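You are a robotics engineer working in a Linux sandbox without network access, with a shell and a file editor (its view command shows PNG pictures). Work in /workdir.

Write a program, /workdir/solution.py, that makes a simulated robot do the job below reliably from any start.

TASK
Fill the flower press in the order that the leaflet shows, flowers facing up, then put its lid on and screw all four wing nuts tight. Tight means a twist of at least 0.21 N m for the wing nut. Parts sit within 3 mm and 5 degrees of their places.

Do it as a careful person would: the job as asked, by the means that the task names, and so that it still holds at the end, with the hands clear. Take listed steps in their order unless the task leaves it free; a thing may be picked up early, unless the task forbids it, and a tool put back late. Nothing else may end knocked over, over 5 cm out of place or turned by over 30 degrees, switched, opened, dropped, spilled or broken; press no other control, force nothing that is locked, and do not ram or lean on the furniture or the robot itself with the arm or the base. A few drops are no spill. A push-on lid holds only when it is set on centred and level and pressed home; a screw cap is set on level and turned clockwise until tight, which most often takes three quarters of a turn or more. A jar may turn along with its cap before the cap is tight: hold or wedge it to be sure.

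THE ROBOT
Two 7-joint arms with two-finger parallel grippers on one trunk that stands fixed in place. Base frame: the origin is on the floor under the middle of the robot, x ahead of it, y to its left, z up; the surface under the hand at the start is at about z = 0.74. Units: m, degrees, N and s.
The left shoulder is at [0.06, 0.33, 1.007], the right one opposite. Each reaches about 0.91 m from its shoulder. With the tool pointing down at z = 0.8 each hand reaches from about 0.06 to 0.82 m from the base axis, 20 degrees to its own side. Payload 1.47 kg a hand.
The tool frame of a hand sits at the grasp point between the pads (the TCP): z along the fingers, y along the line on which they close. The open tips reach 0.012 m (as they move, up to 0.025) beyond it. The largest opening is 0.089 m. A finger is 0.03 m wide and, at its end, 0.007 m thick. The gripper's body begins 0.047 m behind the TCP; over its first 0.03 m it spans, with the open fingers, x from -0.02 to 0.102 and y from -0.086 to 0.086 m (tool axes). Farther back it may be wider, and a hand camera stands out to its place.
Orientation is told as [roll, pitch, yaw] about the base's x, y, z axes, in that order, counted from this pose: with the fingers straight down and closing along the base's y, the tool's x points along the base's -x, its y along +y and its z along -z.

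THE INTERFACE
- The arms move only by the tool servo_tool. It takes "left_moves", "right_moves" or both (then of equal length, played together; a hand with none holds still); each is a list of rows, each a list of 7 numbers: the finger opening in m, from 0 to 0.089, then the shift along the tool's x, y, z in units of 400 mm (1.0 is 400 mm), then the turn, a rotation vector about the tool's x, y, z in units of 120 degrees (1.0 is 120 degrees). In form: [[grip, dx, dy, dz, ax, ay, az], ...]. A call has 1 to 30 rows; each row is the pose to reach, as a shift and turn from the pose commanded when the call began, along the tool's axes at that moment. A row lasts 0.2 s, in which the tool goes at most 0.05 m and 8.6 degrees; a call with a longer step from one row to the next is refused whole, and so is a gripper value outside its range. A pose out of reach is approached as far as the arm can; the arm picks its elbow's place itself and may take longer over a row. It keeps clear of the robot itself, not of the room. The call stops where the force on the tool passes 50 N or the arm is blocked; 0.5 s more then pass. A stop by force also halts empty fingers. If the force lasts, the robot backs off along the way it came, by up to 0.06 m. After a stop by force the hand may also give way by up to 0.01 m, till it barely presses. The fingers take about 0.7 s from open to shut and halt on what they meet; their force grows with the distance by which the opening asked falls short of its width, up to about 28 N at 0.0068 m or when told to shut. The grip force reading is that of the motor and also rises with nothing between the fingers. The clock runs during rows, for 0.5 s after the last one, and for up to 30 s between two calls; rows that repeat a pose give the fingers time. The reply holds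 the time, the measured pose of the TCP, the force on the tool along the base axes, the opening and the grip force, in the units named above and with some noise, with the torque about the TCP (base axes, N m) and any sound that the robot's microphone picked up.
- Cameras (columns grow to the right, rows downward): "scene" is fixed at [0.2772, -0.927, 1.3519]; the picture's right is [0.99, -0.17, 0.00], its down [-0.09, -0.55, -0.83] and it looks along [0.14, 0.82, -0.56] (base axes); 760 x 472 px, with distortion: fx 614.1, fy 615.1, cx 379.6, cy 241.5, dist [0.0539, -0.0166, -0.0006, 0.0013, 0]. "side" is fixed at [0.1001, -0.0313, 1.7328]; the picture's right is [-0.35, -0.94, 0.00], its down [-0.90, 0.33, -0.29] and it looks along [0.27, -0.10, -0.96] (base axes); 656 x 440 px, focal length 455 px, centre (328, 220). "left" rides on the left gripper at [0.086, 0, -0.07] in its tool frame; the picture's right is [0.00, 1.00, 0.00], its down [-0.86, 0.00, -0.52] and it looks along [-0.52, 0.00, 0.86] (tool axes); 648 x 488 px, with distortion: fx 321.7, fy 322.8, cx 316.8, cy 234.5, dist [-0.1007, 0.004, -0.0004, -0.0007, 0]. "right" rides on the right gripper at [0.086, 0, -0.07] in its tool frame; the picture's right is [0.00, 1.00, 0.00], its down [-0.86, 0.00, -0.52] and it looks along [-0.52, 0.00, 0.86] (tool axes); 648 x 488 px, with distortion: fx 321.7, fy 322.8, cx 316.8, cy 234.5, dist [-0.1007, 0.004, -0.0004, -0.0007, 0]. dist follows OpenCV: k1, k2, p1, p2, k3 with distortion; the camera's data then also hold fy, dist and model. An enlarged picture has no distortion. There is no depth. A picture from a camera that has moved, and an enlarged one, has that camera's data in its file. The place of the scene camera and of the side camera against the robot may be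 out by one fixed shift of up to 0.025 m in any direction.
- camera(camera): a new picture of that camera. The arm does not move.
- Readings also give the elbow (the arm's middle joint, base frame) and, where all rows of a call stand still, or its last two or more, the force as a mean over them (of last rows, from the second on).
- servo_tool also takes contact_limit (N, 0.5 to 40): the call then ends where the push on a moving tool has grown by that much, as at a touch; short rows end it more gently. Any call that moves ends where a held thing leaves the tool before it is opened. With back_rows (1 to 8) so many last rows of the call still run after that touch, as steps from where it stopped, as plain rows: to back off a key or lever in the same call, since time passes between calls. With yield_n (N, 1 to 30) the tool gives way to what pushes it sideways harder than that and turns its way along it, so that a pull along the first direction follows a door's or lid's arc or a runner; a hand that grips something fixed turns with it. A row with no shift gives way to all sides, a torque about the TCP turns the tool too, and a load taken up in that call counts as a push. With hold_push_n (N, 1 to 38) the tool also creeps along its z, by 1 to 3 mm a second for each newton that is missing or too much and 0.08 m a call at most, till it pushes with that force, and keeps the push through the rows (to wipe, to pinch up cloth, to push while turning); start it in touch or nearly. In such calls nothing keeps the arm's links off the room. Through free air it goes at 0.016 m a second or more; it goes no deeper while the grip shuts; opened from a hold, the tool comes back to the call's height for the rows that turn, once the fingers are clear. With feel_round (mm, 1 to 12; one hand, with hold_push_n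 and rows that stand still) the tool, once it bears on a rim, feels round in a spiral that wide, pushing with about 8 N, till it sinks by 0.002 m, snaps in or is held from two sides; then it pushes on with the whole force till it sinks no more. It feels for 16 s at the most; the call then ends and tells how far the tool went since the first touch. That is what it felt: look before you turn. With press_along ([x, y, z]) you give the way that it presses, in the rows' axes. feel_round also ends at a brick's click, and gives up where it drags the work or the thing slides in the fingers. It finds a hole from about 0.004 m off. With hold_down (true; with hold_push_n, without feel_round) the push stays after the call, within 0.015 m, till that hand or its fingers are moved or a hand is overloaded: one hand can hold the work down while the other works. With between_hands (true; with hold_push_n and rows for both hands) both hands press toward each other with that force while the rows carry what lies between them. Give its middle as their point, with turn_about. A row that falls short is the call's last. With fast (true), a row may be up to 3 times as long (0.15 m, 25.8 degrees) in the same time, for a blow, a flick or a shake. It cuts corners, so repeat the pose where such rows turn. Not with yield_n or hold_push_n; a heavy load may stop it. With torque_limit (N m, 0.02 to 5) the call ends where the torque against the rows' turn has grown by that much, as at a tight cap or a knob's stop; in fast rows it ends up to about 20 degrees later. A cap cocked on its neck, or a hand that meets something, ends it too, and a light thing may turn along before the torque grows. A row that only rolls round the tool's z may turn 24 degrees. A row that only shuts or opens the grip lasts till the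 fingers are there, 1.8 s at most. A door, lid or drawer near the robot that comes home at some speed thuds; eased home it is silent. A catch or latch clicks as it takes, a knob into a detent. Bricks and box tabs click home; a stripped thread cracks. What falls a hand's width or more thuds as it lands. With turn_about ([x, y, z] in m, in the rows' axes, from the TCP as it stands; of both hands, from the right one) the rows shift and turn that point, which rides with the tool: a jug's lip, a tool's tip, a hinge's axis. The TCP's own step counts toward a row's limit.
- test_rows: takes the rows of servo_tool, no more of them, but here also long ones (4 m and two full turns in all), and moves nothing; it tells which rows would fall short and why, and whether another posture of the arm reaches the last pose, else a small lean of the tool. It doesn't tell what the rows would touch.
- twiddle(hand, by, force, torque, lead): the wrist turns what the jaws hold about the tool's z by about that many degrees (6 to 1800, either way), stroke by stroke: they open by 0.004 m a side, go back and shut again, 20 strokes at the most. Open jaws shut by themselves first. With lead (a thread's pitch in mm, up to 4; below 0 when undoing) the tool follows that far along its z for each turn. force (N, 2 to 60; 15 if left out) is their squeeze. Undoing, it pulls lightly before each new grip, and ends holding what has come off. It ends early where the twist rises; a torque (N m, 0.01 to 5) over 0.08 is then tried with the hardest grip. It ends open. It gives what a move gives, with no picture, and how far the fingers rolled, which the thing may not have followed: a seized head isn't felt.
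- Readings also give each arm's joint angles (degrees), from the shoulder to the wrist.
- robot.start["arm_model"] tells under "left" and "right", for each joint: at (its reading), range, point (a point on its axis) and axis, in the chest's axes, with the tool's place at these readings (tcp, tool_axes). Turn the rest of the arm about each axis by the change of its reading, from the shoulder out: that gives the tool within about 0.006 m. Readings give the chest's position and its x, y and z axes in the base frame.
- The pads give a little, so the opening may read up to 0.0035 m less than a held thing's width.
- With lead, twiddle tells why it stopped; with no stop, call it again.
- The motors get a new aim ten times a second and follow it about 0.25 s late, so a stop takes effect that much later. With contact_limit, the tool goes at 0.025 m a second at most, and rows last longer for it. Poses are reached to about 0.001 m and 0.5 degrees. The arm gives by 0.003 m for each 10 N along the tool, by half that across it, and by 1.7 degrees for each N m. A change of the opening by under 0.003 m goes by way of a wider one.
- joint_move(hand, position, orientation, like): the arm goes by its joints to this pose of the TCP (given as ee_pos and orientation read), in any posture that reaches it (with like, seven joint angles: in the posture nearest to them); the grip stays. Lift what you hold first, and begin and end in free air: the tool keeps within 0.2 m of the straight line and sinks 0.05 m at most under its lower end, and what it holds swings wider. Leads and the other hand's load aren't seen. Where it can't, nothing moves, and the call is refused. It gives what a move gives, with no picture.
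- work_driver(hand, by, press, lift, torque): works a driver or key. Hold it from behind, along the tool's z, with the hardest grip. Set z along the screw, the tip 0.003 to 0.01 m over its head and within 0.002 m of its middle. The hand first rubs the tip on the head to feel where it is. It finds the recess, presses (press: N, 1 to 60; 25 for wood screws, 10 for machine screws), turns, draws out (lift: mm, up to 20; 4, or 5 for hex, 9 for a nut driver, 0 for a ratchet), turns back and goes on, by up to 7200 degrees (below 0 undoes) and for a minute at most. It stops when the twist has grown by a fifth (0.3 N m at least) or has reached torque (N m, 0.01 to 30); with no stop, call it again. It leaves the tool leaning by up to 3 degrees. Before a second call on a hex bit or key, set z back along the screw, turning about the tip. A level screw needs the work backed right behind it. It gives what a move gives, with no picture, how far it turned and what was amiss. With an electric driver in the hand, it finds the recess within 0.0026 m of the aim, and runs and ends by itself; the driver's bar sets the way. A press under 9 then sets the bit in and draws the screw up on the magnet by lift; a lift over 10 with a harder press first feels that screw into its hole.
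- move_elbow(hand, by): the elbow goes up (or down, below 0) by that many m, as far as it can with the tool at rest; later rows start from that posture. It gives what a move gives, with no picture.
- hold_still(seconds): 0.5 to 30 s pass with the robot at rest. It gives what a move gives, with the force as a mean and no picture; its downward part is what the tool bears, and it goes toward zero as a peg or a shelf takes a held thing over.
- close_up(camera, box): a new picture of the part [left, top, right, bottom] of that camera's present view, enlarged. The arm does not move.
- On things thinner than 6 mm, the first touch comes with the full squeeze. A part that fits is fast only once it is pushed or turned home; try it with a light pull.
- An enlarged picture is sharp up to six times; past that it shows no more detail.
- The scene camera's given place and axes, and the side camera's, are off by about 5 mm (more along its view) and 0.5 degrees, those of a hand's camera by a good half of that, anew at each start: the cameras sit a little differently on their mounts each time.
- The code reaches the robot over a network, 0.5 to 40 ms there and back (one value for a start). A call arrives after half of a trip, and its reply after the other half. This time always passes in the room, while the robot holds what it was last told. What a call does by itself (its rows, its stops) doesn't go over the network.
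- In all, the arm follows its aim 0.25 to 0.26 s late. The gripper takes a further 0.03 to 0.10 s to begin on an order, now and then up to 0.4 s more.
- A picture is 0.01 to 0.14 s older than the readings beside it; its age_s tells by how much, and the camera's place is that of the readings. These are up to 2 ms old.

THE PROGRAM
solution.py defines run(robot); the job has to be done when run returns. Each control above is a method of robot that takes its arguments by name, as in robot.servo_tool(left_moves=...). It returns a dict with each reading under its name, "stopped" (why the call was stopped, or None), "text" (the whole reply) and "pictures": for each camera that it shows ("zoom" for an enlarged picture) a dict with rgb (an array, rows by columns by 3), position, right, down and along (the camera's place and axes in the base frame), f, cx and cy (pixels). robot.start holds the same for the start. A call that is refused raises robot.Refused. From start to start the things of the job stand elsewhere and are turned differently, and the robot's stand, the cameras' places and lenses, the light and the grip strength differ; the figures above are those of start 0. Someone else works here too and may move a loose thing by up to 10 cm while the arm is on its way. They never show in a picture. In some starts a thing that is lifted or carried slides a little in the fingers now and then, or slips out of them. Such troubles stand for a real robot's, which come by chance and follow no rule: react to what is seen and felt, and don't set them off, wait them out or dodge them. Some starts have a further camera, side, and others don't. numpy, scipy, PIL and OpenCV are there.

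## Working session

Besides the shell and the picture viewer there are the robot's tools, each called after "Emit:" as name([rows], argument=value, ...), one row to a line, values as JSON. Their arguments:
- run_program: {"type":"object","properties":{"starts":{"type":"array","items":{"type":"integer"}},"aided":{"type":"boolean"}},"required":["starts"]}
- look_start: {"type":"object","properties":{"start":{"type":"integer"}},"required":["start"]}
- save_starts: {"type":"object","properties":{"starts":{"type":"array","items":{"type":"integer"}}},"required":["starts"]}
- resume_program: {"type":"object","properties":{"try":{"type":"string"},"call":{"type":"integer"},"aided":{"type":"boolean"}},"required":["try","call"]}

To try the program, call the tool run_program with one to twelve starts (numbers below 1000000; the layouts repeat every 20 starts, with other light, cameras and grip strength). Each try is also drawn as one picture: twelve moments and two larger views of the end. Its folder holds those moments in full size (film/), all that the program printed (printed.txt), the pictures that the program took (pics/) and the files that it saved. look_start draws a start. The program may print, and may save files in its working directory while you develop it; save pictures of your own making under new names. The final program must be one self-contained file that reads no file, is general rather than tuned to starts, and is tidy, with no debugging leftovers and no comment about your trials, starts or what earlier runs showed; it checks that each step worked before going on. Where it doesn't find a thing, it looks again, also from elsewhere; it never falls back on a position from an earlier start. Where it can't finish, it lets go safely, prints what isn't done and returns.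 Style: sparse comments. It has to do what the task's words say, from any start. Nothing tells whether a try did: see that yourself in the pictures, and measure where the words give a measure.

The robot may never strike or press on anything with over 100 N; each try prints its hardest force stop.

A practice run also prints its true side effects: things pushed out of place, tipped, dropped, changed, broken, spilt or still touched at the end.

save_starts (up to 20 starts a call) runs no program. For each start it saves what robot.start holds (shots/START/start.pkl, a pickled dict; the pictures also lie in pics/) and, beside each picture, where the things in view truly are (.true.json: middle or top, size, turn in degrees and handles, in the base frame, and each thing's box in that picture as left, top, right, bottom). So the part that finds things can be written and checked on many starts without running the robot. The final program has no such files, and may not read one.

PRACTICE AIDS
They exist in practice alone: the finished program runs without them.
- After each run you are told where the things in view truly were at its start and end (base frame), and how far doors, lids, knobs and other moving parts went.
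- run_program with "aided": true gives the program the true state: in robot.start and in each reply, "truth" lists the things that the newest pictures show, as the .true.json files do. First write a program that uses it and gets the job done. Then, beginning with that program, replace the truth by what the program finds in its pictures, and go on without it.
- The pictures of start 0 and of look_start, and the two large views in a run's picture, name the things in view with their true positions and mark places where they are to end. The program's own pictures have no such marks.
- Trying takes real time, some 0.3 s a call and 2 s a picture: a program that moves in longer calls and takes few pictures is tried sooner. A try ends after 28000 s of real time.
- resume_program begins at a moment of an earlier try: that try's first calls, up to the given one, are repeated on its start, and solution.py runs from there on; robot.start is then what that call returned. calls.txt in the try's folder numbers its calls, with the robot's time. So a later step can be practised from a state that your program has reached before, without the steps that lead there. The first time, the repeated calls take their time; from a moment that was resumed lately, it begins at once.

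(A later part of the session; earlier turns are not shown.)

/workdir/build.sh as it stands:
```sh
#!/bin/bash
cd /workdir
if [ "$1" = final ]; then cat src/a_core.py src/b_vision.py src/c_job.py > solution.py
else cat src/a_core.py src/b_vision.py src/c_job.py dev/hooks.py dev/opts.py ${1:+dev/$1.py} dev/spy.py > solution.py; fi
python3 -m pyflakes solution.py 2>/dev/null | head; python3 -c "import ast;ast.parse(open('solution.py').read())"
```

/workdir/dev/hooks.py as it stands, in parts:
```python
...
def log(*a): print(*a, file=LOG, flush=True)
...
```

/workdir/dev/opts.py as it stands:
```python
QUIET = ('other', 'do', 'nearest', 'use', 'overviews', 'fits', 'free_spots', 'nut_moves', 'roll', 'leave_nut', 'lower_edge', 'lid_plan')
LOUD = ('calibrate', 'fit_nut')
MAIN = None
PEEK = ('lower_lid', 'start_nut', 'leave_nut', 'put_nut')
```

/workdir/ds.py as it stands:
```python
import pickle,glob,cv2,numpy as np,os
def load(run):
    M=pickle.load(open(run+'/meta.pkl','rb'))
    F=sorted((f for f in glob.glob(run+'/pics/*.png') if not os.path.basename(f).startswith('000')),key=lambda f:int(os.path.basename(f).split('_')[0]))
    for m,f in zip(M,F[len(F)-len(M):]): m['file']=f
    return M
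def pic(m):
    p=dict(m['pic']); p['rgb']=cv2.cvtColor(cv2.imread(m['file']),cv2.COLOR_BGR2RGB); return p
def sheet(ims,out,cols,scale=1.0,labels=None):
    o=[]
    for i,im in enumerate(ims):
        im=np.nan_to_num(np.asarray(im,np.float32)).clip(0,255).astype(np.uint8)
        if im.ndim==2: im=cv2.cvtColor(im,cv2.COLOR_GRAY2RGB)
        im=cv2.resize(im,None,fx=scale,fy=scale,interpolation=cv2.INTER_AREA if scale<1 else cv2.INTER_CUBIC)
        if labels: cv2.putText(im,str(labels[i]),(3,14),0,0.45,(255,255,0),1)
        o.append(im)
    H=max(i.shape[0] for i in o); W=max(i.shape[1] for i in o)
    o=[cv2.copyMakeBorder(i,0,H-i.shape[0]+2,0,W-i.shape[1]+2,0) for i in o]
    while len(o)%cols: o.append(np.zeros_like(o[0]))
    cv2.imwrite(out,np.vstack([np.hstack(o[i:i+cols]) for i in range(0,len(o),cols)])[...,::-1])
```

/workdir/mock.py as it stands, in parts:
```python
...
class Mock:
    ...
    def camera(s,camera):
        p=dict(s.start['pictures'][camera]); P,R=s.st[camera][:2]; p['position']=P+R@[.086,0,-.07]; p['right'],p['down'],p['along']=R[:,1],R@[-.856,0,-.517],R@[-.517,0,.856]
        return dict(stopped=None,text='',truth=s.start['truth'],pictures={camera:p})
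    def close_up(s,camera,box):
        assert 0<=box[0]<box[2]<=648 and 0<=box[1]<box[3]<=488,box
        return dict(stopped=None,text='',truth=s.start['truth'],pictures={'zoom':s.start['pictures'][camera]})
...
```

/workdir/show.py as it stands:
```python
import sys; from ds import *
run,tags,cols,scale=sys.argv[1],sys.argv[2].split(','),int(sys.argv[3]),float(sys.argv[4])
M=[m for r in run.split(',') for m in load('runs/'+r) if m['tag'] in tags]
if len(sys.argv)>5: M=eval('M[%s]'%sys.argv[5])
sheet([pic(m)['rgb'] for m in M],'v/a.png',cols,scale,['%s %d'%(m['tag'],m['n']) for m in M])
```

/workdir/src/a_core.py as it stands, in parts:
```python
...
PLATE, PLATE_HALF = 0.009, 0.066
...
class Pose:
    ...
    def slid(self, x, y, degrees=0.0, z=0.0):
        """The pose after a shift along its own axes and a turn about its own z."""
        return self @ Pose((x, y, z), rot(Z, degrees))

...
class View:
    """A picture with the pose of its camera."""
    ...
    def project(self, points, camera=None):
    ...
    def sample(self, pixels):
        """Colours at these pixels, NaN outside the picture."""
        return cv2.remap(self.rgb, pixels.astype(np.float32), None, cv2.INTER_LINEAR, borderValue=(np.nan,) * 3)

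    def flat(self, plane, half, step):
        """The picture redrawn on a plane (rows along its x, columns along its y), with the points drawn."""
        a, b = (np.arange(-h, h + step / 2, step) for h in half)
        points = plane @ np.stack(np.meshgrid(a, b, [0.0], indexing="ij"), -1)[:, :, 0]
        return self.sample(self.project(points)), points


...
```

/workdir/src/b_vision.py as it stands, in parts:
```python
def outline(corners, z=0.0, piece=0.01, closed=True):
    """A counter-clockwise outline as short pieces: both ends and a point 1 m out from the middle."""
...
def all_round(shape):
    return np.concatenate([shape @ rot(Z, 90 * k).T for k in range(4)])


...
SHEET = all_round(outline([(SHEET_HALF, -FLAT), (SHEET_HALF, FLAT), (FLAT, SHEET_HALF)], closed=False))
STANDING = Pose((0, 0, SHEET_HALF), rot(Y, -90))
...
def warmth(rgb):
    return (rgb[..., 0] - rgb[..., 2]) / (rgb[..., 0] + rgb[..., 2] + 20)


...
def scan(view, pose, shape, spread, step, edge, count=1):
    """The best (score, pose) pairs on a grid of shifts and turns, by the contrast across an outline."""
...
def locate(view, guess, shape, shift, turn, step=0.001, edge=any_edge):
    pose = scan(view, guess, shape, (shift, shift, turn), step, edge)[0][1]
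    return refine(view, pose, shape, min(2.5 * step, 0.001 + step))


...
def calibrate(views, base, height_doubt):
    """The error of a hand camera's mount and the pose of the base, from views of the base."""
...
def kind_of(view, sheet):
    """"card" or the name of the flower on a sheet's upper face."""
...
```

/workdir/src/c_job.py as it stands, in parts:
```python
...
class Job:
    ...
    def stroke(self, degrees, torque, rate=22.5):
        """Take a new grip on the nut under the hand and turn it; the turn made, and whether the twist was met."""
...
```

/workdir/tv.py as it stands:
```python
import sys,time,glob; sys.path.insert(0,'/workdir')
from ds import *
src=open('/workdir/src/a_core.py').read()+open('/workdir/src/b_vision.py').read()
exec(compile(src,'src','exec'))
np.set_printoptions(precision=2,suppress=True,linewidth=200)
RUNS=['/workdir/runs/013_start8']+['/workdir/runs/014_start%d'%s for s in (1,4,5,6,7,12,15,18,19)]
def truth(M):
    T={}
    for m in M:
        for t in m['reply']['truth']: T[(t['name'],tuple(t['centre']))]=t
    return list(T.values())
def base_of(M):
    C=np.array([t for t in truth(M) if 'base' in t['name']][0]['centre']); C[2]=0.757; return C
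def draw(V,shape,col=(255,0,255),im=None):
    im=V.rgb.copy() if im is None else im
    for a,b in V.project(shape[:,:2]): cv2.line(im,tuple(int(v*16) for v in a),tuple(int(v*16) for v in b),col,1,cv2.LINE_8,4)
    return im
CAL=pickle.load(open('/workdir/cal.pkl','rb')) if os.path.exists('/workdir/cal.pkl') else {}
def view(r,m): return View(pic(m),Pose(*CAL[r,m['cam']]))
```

Emit:
run_program(starts=[20,22,30,31,33,37], aided=true)

```text
start 20: the program ran to its end; ended at 308 s after 167 calls; force stops 0; side effects: press card a is still touched; picture: runs/018_start20/film.png
truly, at the start (base frame, m): corrugated card middle [0.36, 0.14, 0.808], turned -90.0 degrees; pansy blotter middle [0.514, -0.36, 0.808], turned -90.0 degrees; corrugated card middle [0.435, 0.14, 0.808], turned -90.0 degrees; fern blotter middle [0.439, -0.5, 0.808], turned -90.0 degrees; corrugated card middle [0.51, 0.14, 0.808], turned -90.0 degrees; marigold blotter middle [0.364, -0.375, 0.808], turned -90.0 degrees; flower press lid middle [0.5, -0.017, 0.76], turned -90.0 degrees; wing nut middle [0.484, -0.317, 0.756], turned 111.0 degrees; wing nut middle [0.605, -0.035, 0.756], turned -135.0 degrees; wing nut middle [0.356, 0.052, 0.756], turned -106.0 degrees; wing nut middle [0.419, -0.291, 0.756], turned 136.0 degrees; flower press base middle [0.48, -0.185, 0.768], turned -90.0 degrees; flower press drawing board middle [0.47, -0.185, 0.75], turned -90.0 degrees; flower press leaflet middle [0.771, -0.114, 0.873], turned -92.0 degrees
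truly, at the end (base frame, m): corrugated card middle [0.461, -0.179, 0.837], turned -86.0 degrees; pansy blotter middle [0.478, -0.186, 0.761], turned -91.0 degrees; corrugated card middle [0.48, -0.187, 0.763], turned -90.0 degrees; fern blotter middle [0.478, -0.185, 0.766], turned -91.0 degrees; corrugated card middle [0.48, -0.187, 0.758], turned -90.0 degrees; marigold blotter middle [0.365, -0.375, 0.808], turned -90.0 degrees; flower press lid middle [0.499, -0.017, 0.76], turned -90.0 degrees; wing nut middle [0.484, -0.317, 0.756], turned 111.0 degrees; wing nut middle [0.604, -0.035, 0.756], turned -135.0 degrees; wing nut middle [0.355, 0.052, 0.756], turned -106.0 degrees; wing nut middle [0.419, -0.291, 0.756], turned 136.0 degrees; flower press base middle [0.48, -0.185, 0.768], turned -90.0 degrees; flower press drawing board middle [0.47, -0.185, 0.75], turned -90.0 degrees; flower press leaflet middle [0.771, -0.114, 0.873], turned -92.0 degrees
Not done: the sheet is not seen in the hand

start 22: the program ran to its end; ended at 600 s after 293 calls; force stops 0; side effects: press nut c is still touched; picture: runs/018_start22/film.png
truly, at the start (base frame, m): corrugated card middle [0.41, 0.19, 0.808], turned -90.0 degrees; pansy blotter middle [0.564, -0.31, 0.808], turned -90.0 degrees; corrugated card middle [0.485, 0.19, 0.808], turned -90.0 degrees; fern blotter middle [0.489, -0.45, 0.808], turned -90.0 degrees; corrugated card middle [0.56, 0.19, 0.808], turned -90.0 degrees; marigold blotter middle [0.414, -0.325, 0.808], turned -90.0 degrees; flower press lid middle [0.55, 0.033, 0.76], turned -90.0 degrees; wing nut middle [0.414, 0.097, 0.756], turned 58.0 degrees; wing nut middle [0.346, -0.251, 0.748], turned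 122.0 degrees; wing nut middle [0.352, -0.329, 0.748], turned -77.0 degrees; wing nut middle [0.652, -0.286, 0.756], turned -81.0 degrees; flower press base middle [0.53, -0.135, 0.768], turned -90.0 degrees; flower press drawing board middle [0.52, -0.135, 0.75], turned -90.0 degrees; flower press leaflet middle [0.822, -0.192, 0.873], turned -90.0 degrees
truly, at the end (base frame, m): corrugated card middle [0.53, -0.135, 0.769], turned -89.0 degrees; pansy blotter middle [0.528, -0.134, 0.761], turned -90.0 degrees; corrugated card middle [0.529, -0.134, 0.764], turned -91.0 degrees; fern blotter middle [0.529, -0.133, 0.766], turned -90.0 degrees; corrugated card middle [0.529, -0.137, 0.759], turned -90.0 degrees; marigold blotter middle [0.529, -0.133, 0.771], turned -92.0 degrees; flower press lid middle [0.529, -0.134, 0.785], turned -90.0 degrees; wing nut middle [0.414, 0.097, 0.756], turned 58.0 degrees; wing nut middle [0.346, -0.251, 0.748], turned 122.0 degrees; wing nut middle [0.582, -0.082, 0.792], turned -114.0 degrees; wing nut middle [0.476, -0.188, 0.79], turned -121.0 degrees; flower press base middle [0.529, -0.135, 0.768], turned -90.0 degrees; flower press drawing board middle [0.52, -0.135, 0.75], turned -90.0 degrees; flower press leaflet middle [0.822, -0.192, 0.873], turned -90.0 degrees
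Not done: the nut is not between the fingers

start 30: the program ran to its end; ended at 82 s after 39 calls; force stops 0; side effects: none; picture: runs/018_start30/film.png
truly, at the start (base frame, m): corrugated card middle [0.51, 0.14, 0.808], turned -90.0 degrees; pansy blotter middle [0.665, -0.36, 0.808], turned -90.0 degrees; corrugated card middle [0.585, 0.14, 0.808], turned -90.0 degrees; fern blotter middle [0.59, -0.5, 0.808], turned -90.0 degrees; corrugated card middle [0.66, 0.14, 0.808], turned -90.0 degrees; marigold blotter middle [0.515, -0.375, 0.808], turned -90.0 degrees; flower press lid middle [0.69, -0.019, 0.76], turned 99.0 degrees; wing nut middle [0.701, -0.302, 0.756], turned -156.0 degrees; wing nut middle [0.557, -0.341, 0.756], turned -37.0 degrees; wing nut middle [0.448, -0.105, 0.748], turned -153.0 degrees; wing nut middle [0.565, -0.286, 0.756], turned 71.0 degrees; flower press drawing board middle [0.62, -0.185, 0.75], turned -90.0 degrees; flower press base middle [0.63, -0.185, 0.768], turned -90.0 degrees
truly, at the end (base frame, m): corrugated card middle [0.51, 0.14, 0.808], turned -90.0 degrees; pansy blotter middle [0.665, -0.36, 0.808], turned -90.0 degrees; corrugated card middle [0.585, 0.14, 0.808], turned -90.0 degrees; fern blotter middle [0.59, -0.5, 0.808], turned -90.0 degrees; corrugated card middle [0.66, 0.14, 0.808], turned -90.0 degrees; marigold blotter middle [0.515, -0.375, 0.808], turned -90.0 degrees; flower press lid middle [0.69, -0.019, 0.76], turned 99.0 degrees; wing nut middle [0.701, -0.302, 0.756], turned -156.0 degrees; wing nut middle [0.557, -0.341, 0.756], turned -37.0 degrees; wing nut middle [0.448, -0.105, 0.748], turned -153.0 degrees; wing nut middle [0.565, -0.286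, 0.756], turned 71.0 degrees; flower press base middle [0.63, -0.185, 0.768], turned -90.0 degrees; flower press drawing board middle [0.62, -0.185, 0.75], turned -90.0 degrees; flower press leaflet middle [0.919, -0.105, 0.873], turned -86.0 degrees
Not done: the left arm did not get through: out of reach

start 31: the program ran to its end; ended at 449 s after 234 calls; force stops 0; side effects: none; picture: runs/018_start31/film.png
truly, at the start (base frame, m): corrugated card middle [0.51, 0.19, 0.808], turned -90.0 degrees; pansy blotter middle [0.664, -0.31, 0.808], turned -90.0 degrees; corrugated card middle [0.585, 0.19, 0.808], turned -90.0 degrees; fern blotter middle [0.589, -0.45, 0.808], turned -90.0 degrees; corrugated card middle [0.66, 0.19, 0.808], turned -90.0 degrees; marigold blotter middle [0.514, -0.325, 0.808], turned -90.0 degrees; flower press lid middle [0.65, 0.033, 0.76], turned -90.0 degrees; wing nut middle [0.53, -0.048, 0.756], turned -41.0 degrees; wing nut middle [0.576, -0.339, 0.756], turned -35.0 degrees; wing nut middle [0.448, -0.231, 0.748], turned -139.0 degrees; wing nut middle [0.477, 0.118, 0.756], turned -103.0 degrees; flower press base middle [0.63, -0.135, 0.768], turned -90.0 degrees; flower press drawing board middle [0.62, -0.135, 0.75], turned -90.0 degrees
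truly, at the end (base frame, m): corrugated card middle [0.629, -0.134, 0.768], turned -91.0 degrees; pansy blotter middle [0.63, -0.134, 0.761], turned -90.0 degrees; corrugated card middle [0.63, -0.134, 0.763], turned -91.0 degrees; fern blotter middle [0.63, -0.133, 0.766], turned -91.0 degrees; corrugated card middle [0.63, -0.137, 0.758], turned -90.0 degrees; marigold blotter middle [0.629, -0.134, 0.77], turned -91.0 degrees; flower press lid middle [0.629, -0.136, 0.784], turned -90.0 degrees; wing nut middle [0.53, -0.048, 0.756], turned -41.0 degrees; wing nut middle [0.576, -0.339, 0.756], turned -35.0 degrees; wing nut middle [0.448, -0.231, 0.748], turned -139.0 degrees; wing nut middle [0.477, 0.118, 0.756], turned -103.0 degrees; flower press drawing board middle [0.62, -0.135, 0.75], turned -90.0 degrees; flower press base middle [0.63, -0.135, 0.768], turned -90.0 degrees
EXC ^^^^^^^^^^^^^^^
  File "solution.py", line 855, in fits
    others = self.clutter[np.linalg.norm(self.clutter - (nut @ NUT_MIDDLE)[:2], axis=1) > 0.02]
                                         ~~~~~~~~~~~~~^~~~~~~~~~~~~~~~~~~~~~~~
TypeError: unsupported operand type(s) for -: 'NoneType' and 'float'

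start 33: the program ran to its end; ended at 749 s after 357 calls; force stops 0; side effects: press nut d is still touched; picture: runs/018_start33/film.png
truly, at the start (base frame, m): corrugated card middle [0.46, 0.24, 0.808], turned -90.0 degrees; pansy blotter middle [0.614, -0.26, 0.808], turned -90.0 degrees; corrugated card middle [0.535, 0.24, 0.808], turned -90.0 degrees; fern blotter middle [0.539, -0.4, 0.808], turned -90.0 degrees; corrugated card middle [0.61, 0.24, 0.808], turned -90.0 degrees; marigold blotter middle [0.464, -0.275, 0.808], turned -90.0 degrees; flower press lid middle [0.6, 0.083, 0.76], turned -90.0 degrees; wing nut middle [0.705, 0.047, 0.756], turned -5.0 degrees; wing nut middle [0.486, -0.108, 0.756], turned -145.0 degrees; wing nut middle [0.579, -0.281, 0.756], turned 151.0 degrees; wing nut middle [0.411, -0.267, 0.748], turned -118.0 degrees; flower press base middle [0.58, -0.085, 0.768], turned -90.0 degrees; flower press drawing board middle [0.57, -0.085, 0.75], turned -90.0 degrees; flower press leaflet middle [0.852, -0.144, 0.873], turned -94.0 degrees
truly, at the end (base frame, m): corrugated card middle [0.58, -0.083, 0.768], turned -91.0 degrees; pansy blotter middle [0.581, -0.082, 0.761], turned -90.0 degrees; corrugated card middle [0.58, -0.083, 0.763], turned -90.0 degrees; fern blotter middle [0.581, -0.084, 0.766], turned -90.0 degrees; corrugated card middle [0.582, -0.085, 0.758], turned -91.0 degrees; marigold blotter middle [0.581, -0.082, 0.771], turned -91.0 degrees; flower press lid middle [0.581, -0.084, 0.784], turned -91.0 degrees; wing nut middle [0.705, 0.047, 0.756], turned -5.0 degrees; wing nut middle [0.634, -0.031, 0.79], turned 67.0 degrees; wing nut middle [0.528, -0.137, 0.79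], turned 63.0 degrees; wing nut middle [0.634, -0.137, 0.794], turned 59.0 degrees; flower press base middle [0.581, -0.084, 0.768], turned -90.0 degrees; flower press drawing board middle [0.57, -0.085, 0.75], turned -90.0 degrees; flower press leaflet middle [0.852, -0.144, 0.873], turned -94.0 degrees
Not done: the nut is not between the fingers

start 37: the program ran to its end; ended at 559 s after 278 calls; force stops 0; side effects: press nut c is still touched; picture: runs/018_start37/film.png
truly, at the start (base frame, m): corrugated card middle [0.36, 0.09, 0.808], turned -90.0 degrees; pansy blotter middle [0.514, -0.41, 0.808], turned -90.0 degrees; corrugated card middle [0.435, 0.09, 0.808], turned -90.0 degrees; fern blotter middle [0.439, -0.55, 0.808], turned -90.0 degrees; corrugated card middle [0.51, 0.09, 0.808], turned -90.0 degrees; marigold blotter middle [0.364, -0.425, 0.808], turned -90.0 degrees; flower press lid middle [0.5, -0.067, 0.76], turned -90.0 degrees; wing nut middle [0.332, 0.118, 0.756], turned 129.0 degrees; wing nut middle [0.393, -0.094, 0.756], turned 136.0 degrees; wing nut middle [0.401, -0.032, 0.756], turned 99.0 degrees; wing nut middle [0.332, -0.556, 0.756], turned -158.0 degrees; flower press base middle [0.48, -0.235, 0.768], turned -90.0 degrees; flower press drawing board middle [0.47, -0.235, 0.75], turned -90.0 degrees; flower press leaflet middle [0.772, -0.195, 0.873], turned -101.0 degrees
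truly, at the end (base frame, m): corrugated card middle [0.48, -0.236, 0.769], turned -91.0 degrees; pansy blotter middle [0.479, -0.236, 0.761], turned -91.0 degrees; corrugated card middle [0.481, -0.236, 0.764], turned -91.0 degrees; fern blotter middle [0.479, -0.235, 0.766], turned -91.0 degrees; corrugated card middle [0.481, -0.236, 0.759], turned -91.0 degrees; marigold blotter middle [0.48, -0.235, 0.771], turned -91.0 degrees; flower press lid middle [0.48, -0.236, 0.785], turned -90.0 degrees; wing nut middle [0.332, 0.118, 0.756], turned 129.0 degrees; wing nut middle [0.393, -0.094, 0.756], turned 136.0 degrees; wing nut middle [0.532, -0.182, 0.794], turned -123.0 degrees; wing nut middle [0.427, -0.289, 0.79], turned -133.0 degrees; flower press base middle [0.48, -0.235, 0.768], turned -90.0 degrees; flower press drawing board middle [0.47, -0.235, 0.75], turned -90.0 degrees; flower press leaflet middle [0.772, -0.195, 0.873], turned -101.0 degrees
Not done: the nut is not between the fingers
```

```bash
cd /workdir && for s in 20 30; do echo == $s; tail -9 runs/018_start$s/log.txt | cut -c1-230; done; echo == 22; tail -36 runs/018_start22/log.txt | cut -c1-200; grep -h "see_top" runs/018_*/log.txt | awk '{printf "%s %s  ", $5,$7} NR%6==0{print ""}'
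```

```text
== 20
   TRUTH [0.48, -0.185, 0.768] -90.0 pans -1,0,4 y-91 t0 | card 0,-2,6 y-90 t0 | fern -1,0,9 y-91 t0 | card 0,-2,1 y-90 t0
#149 t275 add_sheet (fern 1) -> None
  #155 t286 find_sheet (card 1) -> (left P(363.6,142.7,807.4|3.5,-90.0,3.5))
     fly left t290 [ -23  -17   -4  153   68   98 -138] err 1.1
 #162 t298 take_sheet (card 1) -> (left P(7.2,0.0,71.5|-89.8,6.4,6.4))
TROUBLE in see_in_hand the sheet is not seen in the hand q [ 11  32  23 111  82  48 -42] [ -11  -21   -2  138   39   67 -171]
TROUBLE in lay_sheet the sheet is not seen in the hand q [ 11  32  23 111  82  48 -42] [ -11  -21   -2  138   39   67 -171]
TROUBLE in add_sheet the sheet is not seen in the hand q [ 11  32  23 111  82  48 -42] [ -11  -21   -2  138   39   67 -171]
END t308 real 345 calls 167
== 30
     press z 782.0 -> 781.9 xy [ 0.6004 -0.2153] F [ 0.5 -0.1  0.6] [-1.2 -0.8  2.2] M [ 0.03  0.01 -0.03]
 #24 t47 calibrate () -> (P(-2.0,1.0,-6.8|-0.2,0.3,0.1) P(630.2,-185.5,757.6|0.0,0.0,-0.1))
#24 t47 gauge (right) -> None
#26 t54 read_order () -> (card pansy card fern card marigold)
     fly right t62 [-27 -18  -1 119   0  79 -57] err 0.7
 #37 t76 calibrate () -> (P(0.3,2.8,2.0|0.2,0.2,-0.1) P(629.8,-184.8,756.2|0.0,0.0,0.4))
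  #38 t80  ['left hand out of reach, approached as far as the arm can: row 6 (row 6: the arm is stretched; short by 0.005 m and 2.0 degrees)']
TROUBLE in gauge the left arm did not get through: out of reach q [46 68 -5 21  0 88 51] [-26 -18  -1 119   0  79 -57]
END t82 real 90 calls 39
== 22
 #262 t504 stroke (180 0.08) -> (179.7 False)
        at [ 476.3 -186.9  817. ] F [-0.8  0.   4.9] Mz 0.03 q7 139.3
 #263 t509 stroke (180 0.08) -> (180 False)
        at [ 476.3 -187.3  816.5] F [-1.6 -1.1  4.6] Mz 0.0 q7 139.3
 #264 t515 stroke (180 0.08) -> (180.1 False)
        at [ 476.6 -186.6  815.6] F [0.7 0.1 4.2] Mz 0.06 q7 139.3
 #265 t521 stroke (180 0.08) -> (180.2 False)
        at [ 476.5 -187.3  815.4] F [1.9 2.4 1.1] Mz 0.01 q7 139.3
   TRUTH [0.529, -0.135, 0.768] -90.0 card 1,-1,11 y-89 t0 | pans 0,1,4 y-90 t0 | card 0,0,6 y-91 t0 | fern 0,2,9 y-90 t0 | card 0,-3,1 y-90 t0 | mari 0,1,14 y-92 t0 | lid 0,0,27 y-90 t0 | nut -53,-53
#268 t522 add_nut ((-1 -1)) -> None
 #270 t528 overhead (right) -> view
   #274 t534 fit_nut () -> (P(352.2,-327.9,741.1|2.2,-0.8,103.8) 0.8086)
  #274 t534 see_nut (right [ 0.355  -0.3261  0.7543]) -> P(352.3,-328.1,740.3|0.0,0.0,103.8)
   TRUTH nut 414,97,756 y58 t0 | nut 346,-251,748 y122 t0 | nut 352,-329,748 y-77 t0 | nut 476,-188,790 y-121 t0
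  #274 t534 nut_plan (P(352.3,-328.1,740.3|0.0,0.0,103.8) False) -> (right P(352.3,-328.1,773.5|141.7,-111.0,0.0) 0.018 None)
     settle 1 [ 0.2 -0.1 -0.1] [-11  -8  13 165   5  23  73] F [-1.1 -1.   0.5]
 #279 t548 take_nut () -> P(-0.2,0.0,33.2|-0.0,-179.9,0.0)
   HELD start_nut yaw -15 tilt 0: nut 0,0,0 y165 t0
     settle 2 [ 0.3  0.1 -0.6] [   8   32   21  100  -14   51 -131] F [ 0.7 -0.4  0.3]
  #285 t560 stopped in row 8 (right hand): the force on the tool changed 
     press z 819.7 -> 819.7 xy [ 0.5822 -0.0811] F [ 0.5  0.8 -0.1] [-1.5 -1.2  3.5] M [ 0.01  0.09 -0.01]
     press z 819.7 -> 819.1 xy [ 0.5825 -0.0815] F [-1.5 -1.2  3.5] [-1.2  0.1  3.8] M [-0.04  0.09  0.03]
 #287 t567 start_nut (P(-0.2,0.0,33.2|-0.0,-179.9,0.0) [ 0.5821 -0.0819  0.7883]) -> None
 #288 t572 stroke (180 0.08) -> (180.2 False)
        at [582.4 -81.8 818.7] F [-3.9 -2.1  5.8] Mz 0.04 q7 127.4
 #289 t578 stroke (180 0.08) -> (180 False)
        at [583.4 -81.3 818.5] F [0.1 0.8 3.8] Mz 0.03 q7 127.8
 #290 t584 stroke (180 0.08) -> (180.2 False)
        at [583.3 -81.1 818.3] F [-3.2 -2.2  7.1] Mz 0.05 q7 128.0
 #291 t589 stroke (180 0.08) -> (180.2 False)
        at [582.4 -81.3 817.4] F [-1.3 -0.8  4. ] Mz -0.01 q7 128.3
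 #292 t595 stroke (180 0.08) -> (180.1 False)
        at [583.5 -80.2 816.9] F [-0.1  0.6  4.1] Mz 0.02 q7 128.5
TROUBLE in stroke the nut is not between the fingers q [-26 -18  -1 119   0  79 -58] [ 47  34 -25 101  18  50 129]
TROUBLE in add_nut the nut is not between the fingers q [-26 -18  -1 119   0  79 -58] [ 47  34 -25 101  18  50 129]
END t600 real 752 calls 293
card) P(0.1,-1.6,0.0|0.0,0.0,-0.5)  pansy) P(-1.3,0.4,0.0|0.0,0.0,-0.9)  card) P(0.0,-0.5,0.0|0.0,0.0,-0.5)  fern) P(-1.3,-0.5,0.0|0.0,0.0,-0.7)  card) P(-0.3,-1.5,0.0|0.0,0.0,-0.4)  pansy) P(-0.6,1.4,0.0|0.0,0.0,0.4)  
card) P(-0.2,0.1,0.0|0.0,0.0,-0.3)  fern) P(-0.4,1.8,0.0|0.0,0.0,-0.6)  card) P(0.1,-1.1,0.0|0.0,0.0,1.1)  marigold) P(-0.6,1.6,0.0|0.0,0.0,-1.9)  card) P(-0.1,-1.7,0.0|0.0,0.0,0.3)  pansy) P(-0.0,1.8,0.0|0.0,0.0,-0.2)  
card) P(-0.3,0.3,0.0|0.0,0.0,0.3)  fern) P(0.6,1.4,0.0|0.0,0.0,-0.5)  card) P(-0.2,-1.7,0.0|0.0,0.0,0.2)  marigold) P(-1.1,1.1,0.0|0.0,0.0,-1.1)  card) P(-0.1,-1.5,0.0|0.0,0.0,-0.2)  pansy) P(-0.1,1.7,0.0|0.0,0.0,-0.6)  
card) P(-0.3,-0.9,0.0|0.0,0.0,0.7)  fern) P(0.1,1.2,0.0|0.0,0.0,0.3)  card) P(-0.1,-2.2,0.0|0.0,0.0,0.6)  marigold) P(-0.3,1.7,0.0|0.0,0.0,0.1)  card) P(0.2,-1.4,0.0|0.0,0.0,-0.2)  pansy) P(-1.1,1.0,0.0|0.0,0.0,-1.0)  
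card) P(0.5,-1.0,0.0|0.0,0.0,0.2)  fern) P(-1.4,0.6,0.0|0.0,0.0,-0.4)  card) P(-0.4,-1.7,0.0|0.0,0.0,0.2)  marigold) P(-1.1,1.0,0.0|0.0,0.0,-0.2)  
```

```bash
cd /workdir && tail -3 runs/018_start22/calls.txt | cut -c1-300; for s in 33 37; do tail -12 runs/018_start$s/log.txt | cut -c1-160; done; python3 - <<'E'
import cv2,glob
from ds import sheet
ims=[]
for s in (22,33,37):
    f=sorted(glob.glob(f'runs/018_start{s}/film/*')); print(f[-3:])
E
python3 show.py 018_start20 see_in_hand 3 0.5 -3:
```

```text
291 589.1 s servo_tool
292 594.6 s servo_tool
293 600.5 s servo_tool
  #343 t710 nut_plan (P(411.4,-267.7,740.1|0.0,0.0,62.8) False) -> (right P(411.4,-267.7,773.3|93.8,-153.6,-0.0) 0.018 None)
     settle 1 [-0.7  0.4  0.3] [-61   8  69 152 -16  26 139] F [-0.6  0.2  1.5]
 #349 t725 take_nut () -> P(0.1,-0.0,33.5|0.0,-180.0,-0.0)
   HELD start_nut yaw -21 tilt 0: nut 0,0,1 y159 t0
     settle 1 [-0.1 -0.3  0.7] [ -27   57   65   89  -54   70 -110] F [ 0.4  0.3 -0.8]
  #354 t737 stopped in row 9 (right hand): the force on the tool changed 
     press z 819.9 -> 819.8 xy [ 0.6342 -0.1379] F [ 0.5 -1.1  0. ] [-2.4 -2.2  4.3] M [-0.02  0.07  0.  ]
     press z 819.8 -> 818.9 xy [ 0.6346 -0.1375] F [-2.4 -2.2  4.3] [-2.2 -1.   4.8] M [-0.04  0.06  0.05]
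 #356 t743 start_nut (P(0.1,-0.0,33.5|0.0,-180.0,-0.0) [ 0.6341 -0.1379  0.7881]) -> None
TROUBLE in stroke the nut is not between the fingers q [-25 -18  -3 119  -1  79 -57] [ 11  36   9  92  -7  52 145]
TROUBLE in add_nut the nut is not between the fingers q [-25 -18  -3 119  -1  79 -57] [ 11  36   9  92  -7  52 145]
END t749 real 956 calls 357
  #264 t521 nut_plan (P(401.8,-32.3,748.1|0.0,0.0,99.5) False) -> (right P(401.8,-32.3,781.3|137.4,-116.3,0.0) 0.018 None)
     settle 1 [-0.2 -0.5  0.2] [ 26  16  15 132  -8  33 127] F [-0.3  0.5 -0.6]
 #269 t536 take_nut () -> P(-0.5,-0.0,33.3|-0.0,179.9,-0.0)
   HELD start_nut yaw -23 tilt 0: nut -1,-1,1 y-23 t0
     settle 2 [-0.3  0.2 -0.4] [  -2   17   20  122   -9   42 -134] F [-1.1 -0.3 -0.5]
  #275 t547 stopped in row 7 (right hand): the force on the tool changed 
     press z 819.7 -> 819.6 xy [ 0.5332 -0.1813] F [ 0.  -0.3  0.9] [-0.8  2.1  3.1] M [0.01 0.04 0.  ]
     press z 819.6 -> 818.9 xy [ 0.5334 -0.1826] F [-0.8  2.1  3.1] [ 0.7 -0.3  3.9] M [-0.01 -0.02  0.04]
 #277 t554 start_nut (P(-0.5,-0.0,33.3|-0.0,179.9,-0.0) [ 0.5332 -0.182   0.7881]) -> None
TROUBLE in stroke the nut is not between the fingers q [-24 -18  -3 119  -1  79 -57] [ 34  18 -18 122   9  41 134]
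TROUBLE in add_nut the nut is not between the fingers q [-24 -18  -3 119  -1  79 -57] [ 34  18 -18 122   9  41 134]
END t559 real 691 calls 278
['runs/018_start22/film/09_379s.png', 'runs/018_start22/film/10_498s.png', 'runs/018_start22/film/11_600s.png']
['runs/018_start33/film/09_526s.png', 'runs/018_start33/film/10_691s.png', 'runs/018_start33/film/11_749s.png']
['runs/018_start37/film/09_359s.png', 'runs/018_start37/film/10_451s.png', 'runs/018_start37/film/11_559s.png']
```

View /workdir/v/a.png

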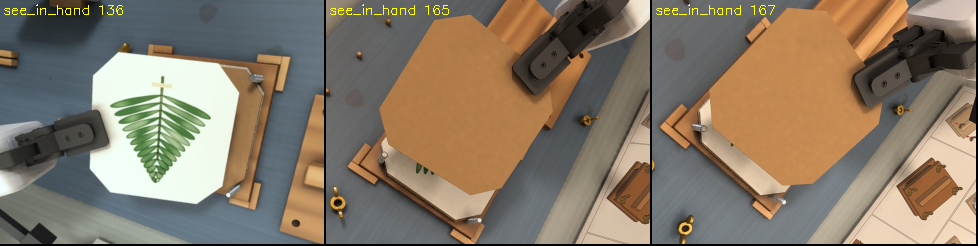

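```bash
cd /workdir && python3 - <<'E'
from ds import *
M=load('runs/018_start20')
for m in M:
    if m['tag']=='find_sheet': print(m['n'],[(t['centre'],t['yaw'],t['tilt']) for t in m['reply']['truth'] if 'card' in t['name'] and t['tilt']>45])
ims=[pic(m)['rgb'] for m in M if m['tag']=='find_sheet' and m['cam']=='left'][-2:]
for f in ('runs/018_start22/film/11_600s.png','runs/018_start33/film/11_749s.png'):
    ims.append(cv2.imread(f)[...,::-1]); print(ims[-1].shape)
sheet(ims,'v/a.png',2,0.7)
E
grep -n "find_sheet\|take_sheet\|see_in_hand (" runs/018_start20/log.txt | cut -c1-170
```

```text
43 [([0.36, 0.14, 0.808], -90.0, 90), ([0.435, 0.14, 0.808], -90.0, 90), ([0.51, 0.14, 0.808], -90.0, 90)]
45 [([0.36, 0.14, 0.808], -90.0, 90), ([0.435, 0.14, 0.808], -90.0, 90), ([0.51, 0.14, 0.808], -90.0, 90)]
47 [([0.36, 0.14, 0.808], -90.0, 90), ([0.435, 0.14, 0.808], -90.0, 90), ([0.51, 0.14, 0.808], -90.0, 90)]
72 [([0.36, 0.14, 0.808], -90.0, 90), ([0.435, 0.14, 0.808], -90.0, 90)]
97 [([0.36, 0.14, 0.808], -90.0, 90), ([0.435, 0.14, 0.808], -90.0, 90)]
99 [([0.36, 0.14, 0.808], -90.0, 90), ([0.435, 0.14, 0.808], -90.0, 90)]
101 [([0.36, 0.14, 0.808], -90.0, 90), ([0.435, 0.14, 0.808], -90.0, 90)]
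126 [([0.36, 0.14, 0.808], -90.0, 90)]
151 [([0.36, 0.14, 0.808], -90.0, 90)]
153 [([0.36, 0.14, 0.808], -90.0, 90)]
155 [([0.36, 0.14, 0.808], -90.0, 90)]
(400, 640, 3)
(400, 640, 3)
16:  #47 t92 find_sheet (card 3) -> (left P(510.0,141.1,807.4|0.4,-90.0,0.4))
18: #54 t105 take_sheet (card 3) -> (left P(6.9,0.0,72.5|-89.8,6.2,6.2))
19:  #57 t112 see_in_hand (left P(6.9,0.0,72.5|-89.8,6.2,6.2) 0.003) -> P(7.1,-0.0,73.4|-89.8,6.4,6.4)
27:  #72 t136 find_sheet (pansy 1) -> (right P(513.7,-358.1,808.2|0.4,-90.0,0.4))
29: #79 t149 take_sheet (pansy 1) -> (right P(17.3,-0.0,68.5|88.8,17.5,-17.5))
30:  #82 t157 see_in_hand (right P(17.3,-0.0,68.5|88.8,17.5,-17.5) 0.002) -> P(16.5,-0.0,67.1|88.8,17.4,-17.4)
38:  #101 t188 find_sheet (card 2) -> (left P(433.8,140.7,807.4|-0.2,-90.0,-0.2))
40: #108 t201 take_sheet (card 2) -> (left P(7.4,0.0,72.4|-89.8,6.4,6.4))
41:  #111 t209 see_in_hand (left P(7.4,0.0,72.4|-89.8,6.4,6.4) 0.003) -> P(5.1,-0.0,72.9|-89.9,4.5,4.5)
49:  #126 t234 find_sheet (fern 1) -> (right P(439.1,-500.0,808.2|-0.0,-90.0,-0.0))
51: #133 t247 take_sheet (fern 1) -> (right P(17.6,0.0,68.8|88.8,17.3,-17.3))
52:  #136 t255 see_in_hand (right P(17.6,0.0,68.8|88.8,17.3,-17.3) 0.002) -> P(17.8,0.0,68.2|88.8,17.2,-17.2)
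60:  #155 t286 find_sheet (card 1) -> (left P(363.6,142.7,807.4|3.5,-90.0,3.5))
62: #162 t298 take_sheet (card 1) -> (left P(7.2,0.0,71.5|-89.8,6.4,6.4))
```

View /workdir/v/a.png

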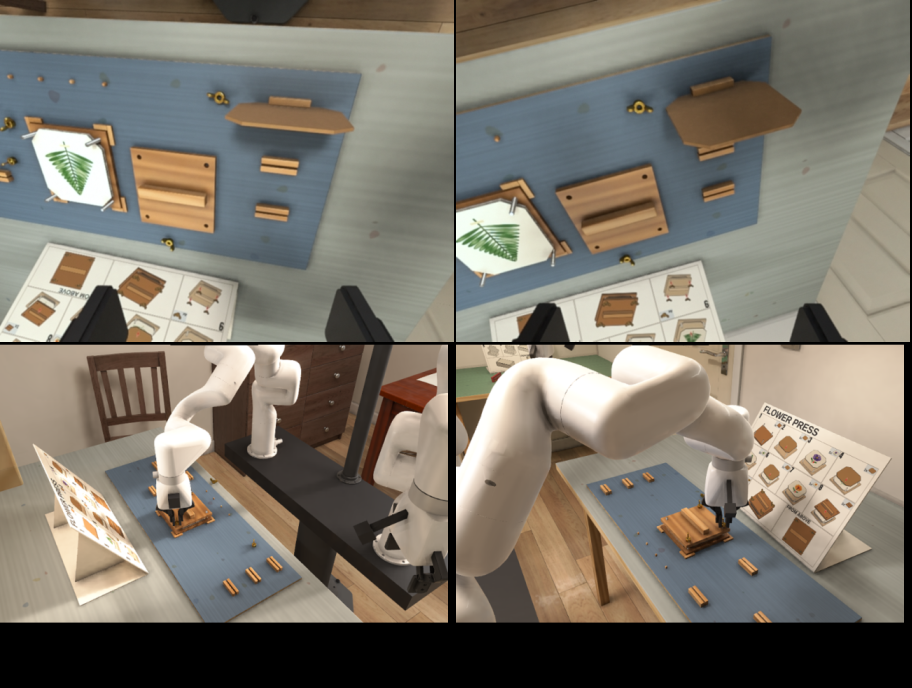

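```bash
cd /workdir && cat > tb4.py <<'E'
from tv import *
def cals(M):
    cal={}
    for cam in ('right','left'):
        V=[View(pic(m)) for m in M if m['tag']=='gauge' and m['cam']==cam][:4]
        cal[cam]=calibrate(V,Pose(base_of(M[:8])),0.2)
    return cal
if __name__=='__main__':
  r='/workdir/runs/018_start20'; M=load(r); cal=cals(M); out=[]
  for m in M:
    if m['n'] in (43,97,151,153,155):
        mount,base=cal['left']; v=View(pic(m),mount); area=base.slid(0,0.26,z=-PLATE); shape=STANDING@SHEET; im=v.rgb.copy()
        for score, rough in scan(v, area, shape, (0.16,0.15,0), 0.003, any_edge, 6)[:3]:
            foot, agreed = locate(v, rough, shape[shape[:, 0, 2] > 0.035], 0.004, 4)
            face,_=v.flat(foot@STANDING,(0.05,0.05),0.002); paper=np.nanmedian(face[10:-10,[0,1,-2,-1]].reshape(-1,3),0)
            print(m['n'],'%.2f %.2f'%(score,agreed),foot.p*1000,'%.1f'%foot.yaw,kind_of(v,foot@STANDING),paper,'%.2f'%warmth(paper))
            im=draw(v,foot@shape,im=im)
        out.append(im)
  sheet([out[0],out[2]],'v/a.png',2,0.75)
E
python3 tb4.py
```

```text
43 0.75 0.96 [436.59 141.06 747.56] 1.2 card [98.93 73.82 49.68] 0.29
43 0.74 0.96 [361.08 141.37 747.56] 1.1 None [113.73  87.3   61.62] 0.27
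43 0.70 0.44 [438.46  -7.96 747.56] 1.6 None [172.81 131.06  96.11] 0.27
97 0.76 0.81 [436.15 141.21 747.56] 1.2 card [107.29  81.1   55.11] 0.29
97 0.73 0.96 [360.76 141.52 747.56] 1.1 None [127.82  98.81  70.24] 0.26
97 0.70 0.41 [438.08  -6.98 747.56] -0.4 card [184.31 140.31 100.2 ] 0.28
151 0.73 0.96 [360.74 141.77 747.56] 1.0 None [124.57  95.96  68.27] 0.26
151 0.70 0.44 [438.03  -6.79 747.56] -0.5 card [181.58 137.9   98.31] 0.28
151 0.59 0.44 [487.33  -6.54 747.56] -1.8 None [160.28 122.9   95.83] 0.23
153 0.69 0.78 [361.19 142.55 747.56] 0.7 None [138.27 107.17  78.11] 0.25
153 0.67 0.30 [439.84  -3.25 747.56] 1.2 card [190.9  140.61  99.39] 0.29
153 0.60 0.33 [485.08   6.99 747.56] -4.7 card [194.56 149.2  106.07] 0.28
155 0.78 0.81 [361.8  142.1  747.56] 2.7 card [101.36  76.81  51.74] 0.29
155 0.68 0.41 [438.95 -12.29 747.56] 6.2 None [150.   114.83  84.97] 0.26
155 0.59 0.37 [488.72 -12.22 747.56] 8.9 None [157.82 121.27  86.48] 0.27
```

View /workdir/v/a.png

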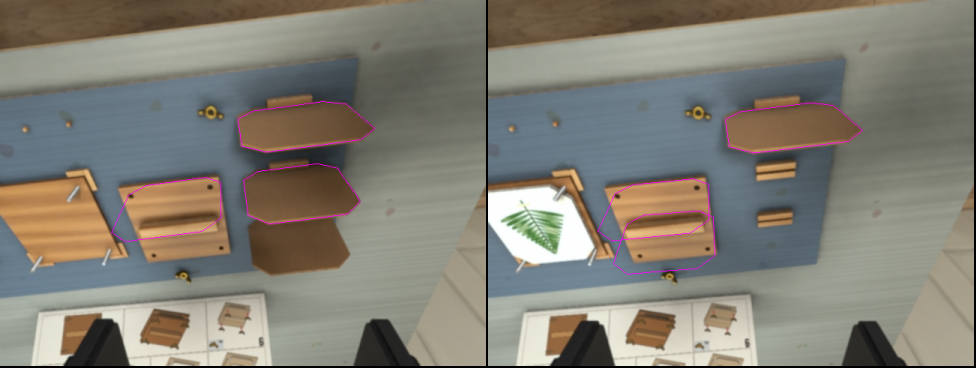

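```bash
cd /workdir && cat > tb5.py <<'E'
from tv import *
for r in RUNS+sorted(glob.glob('/workdir/runs/01[78]_*')):
    M=load(r); C=base_of(M[:12]); o=[r[-8:]]
    for cam in ('right','left'):
        V=[View(pic(m)) for m in M if m['tag'] in('gauge','cal') and m['cam']==cam][:4]
        wood=np.nanmedian([v.flat(Pose(C),(0.04,0.04),0.004)[0] for v in V],(0,1,2))
        ring=(Pose(C-(0,0,.009))@all_round(outline([(0.08,-0.03),(0.08,0.03)],closed=False))[:,0])[None]
        board=np.nanmedian([v.sample(v.project(ring)) for v in V],(0,1,2))
        o+=['|',wood.astype(int),'%.2f %.2f'%(wood[0]/wood[1],wood[2]/wood[1]),board.astype(int),'%.2f %.2f'%(board[0]/board[1],board[2]/board[1])]
    o+=[[round(m['reply']['right_width']*1000,1) for m in M if m['tag']=='peek_start_nut']]
    print(*o)
E
python3 tb5.py
```

```text
3_start8 | [191 133  84] 1.43 0.64 [106 114 122] 0.93 1.08 | [205 142  91] 1.44 0.64 [114 121 130] 0.94 1.07 []
4_start1 | [205 136  83] 1.51 0.61 [115 117 125] 0.99 1.07 | [218 145  91] 1.50 0.63 [121 123 132] 0.99 1.07 []
4_start4 | [202 132  81] 1.53 0.61 [102 104 112] 0.98 1.07 | [214 141  87] 1.52 0.62 [107 111 119] 0.97 1.08 []
4_start5 | [206 140  86] 1.47 0.62 [114 123 135] 0.93 1.09 | [194 131  81] 1.48 0.62 [106 112 120] 0.95 1.07 []
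4_start6 | [166 116  75] 1.43 0.64 [ 94 101 112] 0.93 1.11 | [254 182 116] 1.39 0.64 [149 155 165] 0.96 1.07 []
4_start7 | [217 147  95] 1.47 0.64 [118 123 136] 0.96 1.10 | [200 135  84] 1.48 0.62 [106 112 121] 0.95 1.08 []
_start12 | [181 124  73] 1.46 0.60 [102 108 115] 0.95 1.06 | [179 123  72] 1.46 0.59 [103 110 115] 0.94 1.04 []
_start15 | [216 142  91] 1.52 0.64 [124 124 132] 1.00 1.06 | [192 130  84] 1.47 0.65 [110 114 125] 0.97 1.10 []
_start18 | [236 147  87] 1.61 0.59 [134 127 130] 1.06 1.03 | [214 139  85] 1.54 0.61 [116 116 124] 1.00 1.07 []
_start19 | [191 131  77] 1.45 0.59 [110 117 119] 0.94 1.02 | [184 121  70] 1.52 0.58 [101 103 102] 0.98 0.99 []
7_start0 | [208 144  88] 1.45 0.61 [111 118 126] 0.94 1.07 | [190 128  78] 1.48 0.61 [101 105 111] 0.97 1.06 []
7_start1 | [202 136  86] 1.49 0.63 [112 113 122] 0.99 1.08 | [226 151  96] 1.50 0.64 [125 127 136] 0.99 1.08 []
7_start8 | [189 131  84] 1.44 0.65 [105 113 122] 0.93 1.08 | [210 145  92] 1.44 0.64 [117 124 134] 0.94 1.08 [2.7]
_start20 | [197 134  82] 1.47 0.61 [109 113 116] 0.96 1.03 | [173 128  83] 1.35 0.64 [ 93 102 112] 0.92 1.10 []
_start22 | [167 111  69] 1.50 0.62 [ 89  96 104] 0.93 1.08 | [180 116  69] 1.55 0.60 [ 97 101 106] 0.96 1.05 [2.9, 2.8]
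_start30 | [194 144  96] 1.35 0.67 [109 124 141] 0.88 1.13 | [178 128  86] 1.39 0.67 [ 99 113 130] 0.88 1.15 []
_start31 | [218 145  87] 1.50 0.60 [121 126 130] 0.95 1.03 | [237 162  97] 1.46 0.60 [132 141 145] 0.94 1.03 []
_start33 | [225 158  99] 1.42 0.63 [129 139 148] 0.93 1.06 | [187 136  88] 1.38 0.65 [106 118 128] 0.90 1.09 [2.6, 2.6, 2.9]
_start37 | [220 143  83] 1.54 0.58 [124 126 128] 0.99 1.02 | [205 139  84] 1.48 0.61 [112 118 122] 0.95 1.04 [2.9, 2.8]
```

```bash
cd /workdir && cat > dev/r1.py <<'E'
def MAIN(S):
    J=Job(S); A=J.driver=J.right; A.opening=0
    for k in range(6):
        try: J.stroke(180,0.08)
        except Trouble: pass
        log(S.last['text'][-700:] if k==0 else '', A.width, S.last['right_gripper_force'])
        if k==0: S.camera(camera='right'); S.close_up(camera='right',box=[220,200,420,400])
E
./build.sh r1
```

```text
(no output)
```

Emit:
resume_program(try="018_start37", call=277)

```text
start 37: the program ran to its end; ended at 586 s after 8 calls; force stops 0; side effects: press nut c is still touched; picture: runs/019_start37/film.png
truly, at the start (base frame, m): corrugated card middle [0.36, 0.09, 0.808], turned -90.0 degrees; pansy blotter middle [0.514, -0.41, 0.808], turned -90.0 degrees; corrugated card middle [0.435, 0.09, 0.808], turned -90.0 degrees; fern blotter middle [0.439, -0.55, 0.808], turned -90.0 degrees; corrugated card middle [0.51, 0.09, 0.808], turned -90.0 degrees; marigold blotter middle [0.364, -0.425, 0.808], turned -90.0 degrees; flower press lid middle [0.5, -0.067, 0.76], turned -90.0 degrees; wing nut middle [0.332, 0.118, 0.756], turned 129.0 degrees; wing nut middle [0.393, -0.094, 0.756], turned 136.0 degrees; wing nut middle [0.401, -0.032, 0.756], turned 99.0 degrees; wing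 nut middle [0.332, -0.556, 0.756], turned -158.0 degrees; flower press base middle [0.48, -0.235, 0.768], turned -90.0 degrees; flower press drawing board middle [0.47, -0.235, 0.75], turned -90.0 degrees; flower press leaflet middle [0.772, -0.195, 0.873], turned -101.0 degrees
truly, at the end (base frame, m): corrugated card middle [0.48, -0.235, 0.768], turned -91.0 degrees; pansy blotter middle [0.48, -0.233, 0.761], turned -92.0 degrees; corrugated card middle [0.481, -0.236, 0.763], turned -91.0 degrees; fern blotter middle [0.48, -0.235, 0.766], turned -91.0 degrees; corrugated card middle [0.481, -0.236, 0.758], turned -91.0 degrees; marigold blotter middle [0.48, -0.234, 0.771], turned -91.0 degrees; flower press lid middle [0.481, -0.235, 0.784], turned -91.0 degrees; wing nut middle [0.332, 0.118, 0.756], turned 129.0 degrees; wing nut middle [0.393, -0.094, 0.756], turned 136.0 degrees; wing nut middle [0.533, -0.182, 0.791], turned 58.0 degrees; wing nut middle [0.427, -0.287, 0.79], turned -133.0 degrees; flower press base middle [0.48, -0.234, 0.768], turned -90.0 degrees; flower press drawing board middle [0.47, -0.235, 0.75], turned -90.0 degrees; flower press leaflet middle [0.772, -0.195, 0.873], turned -101.0 degrees
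```

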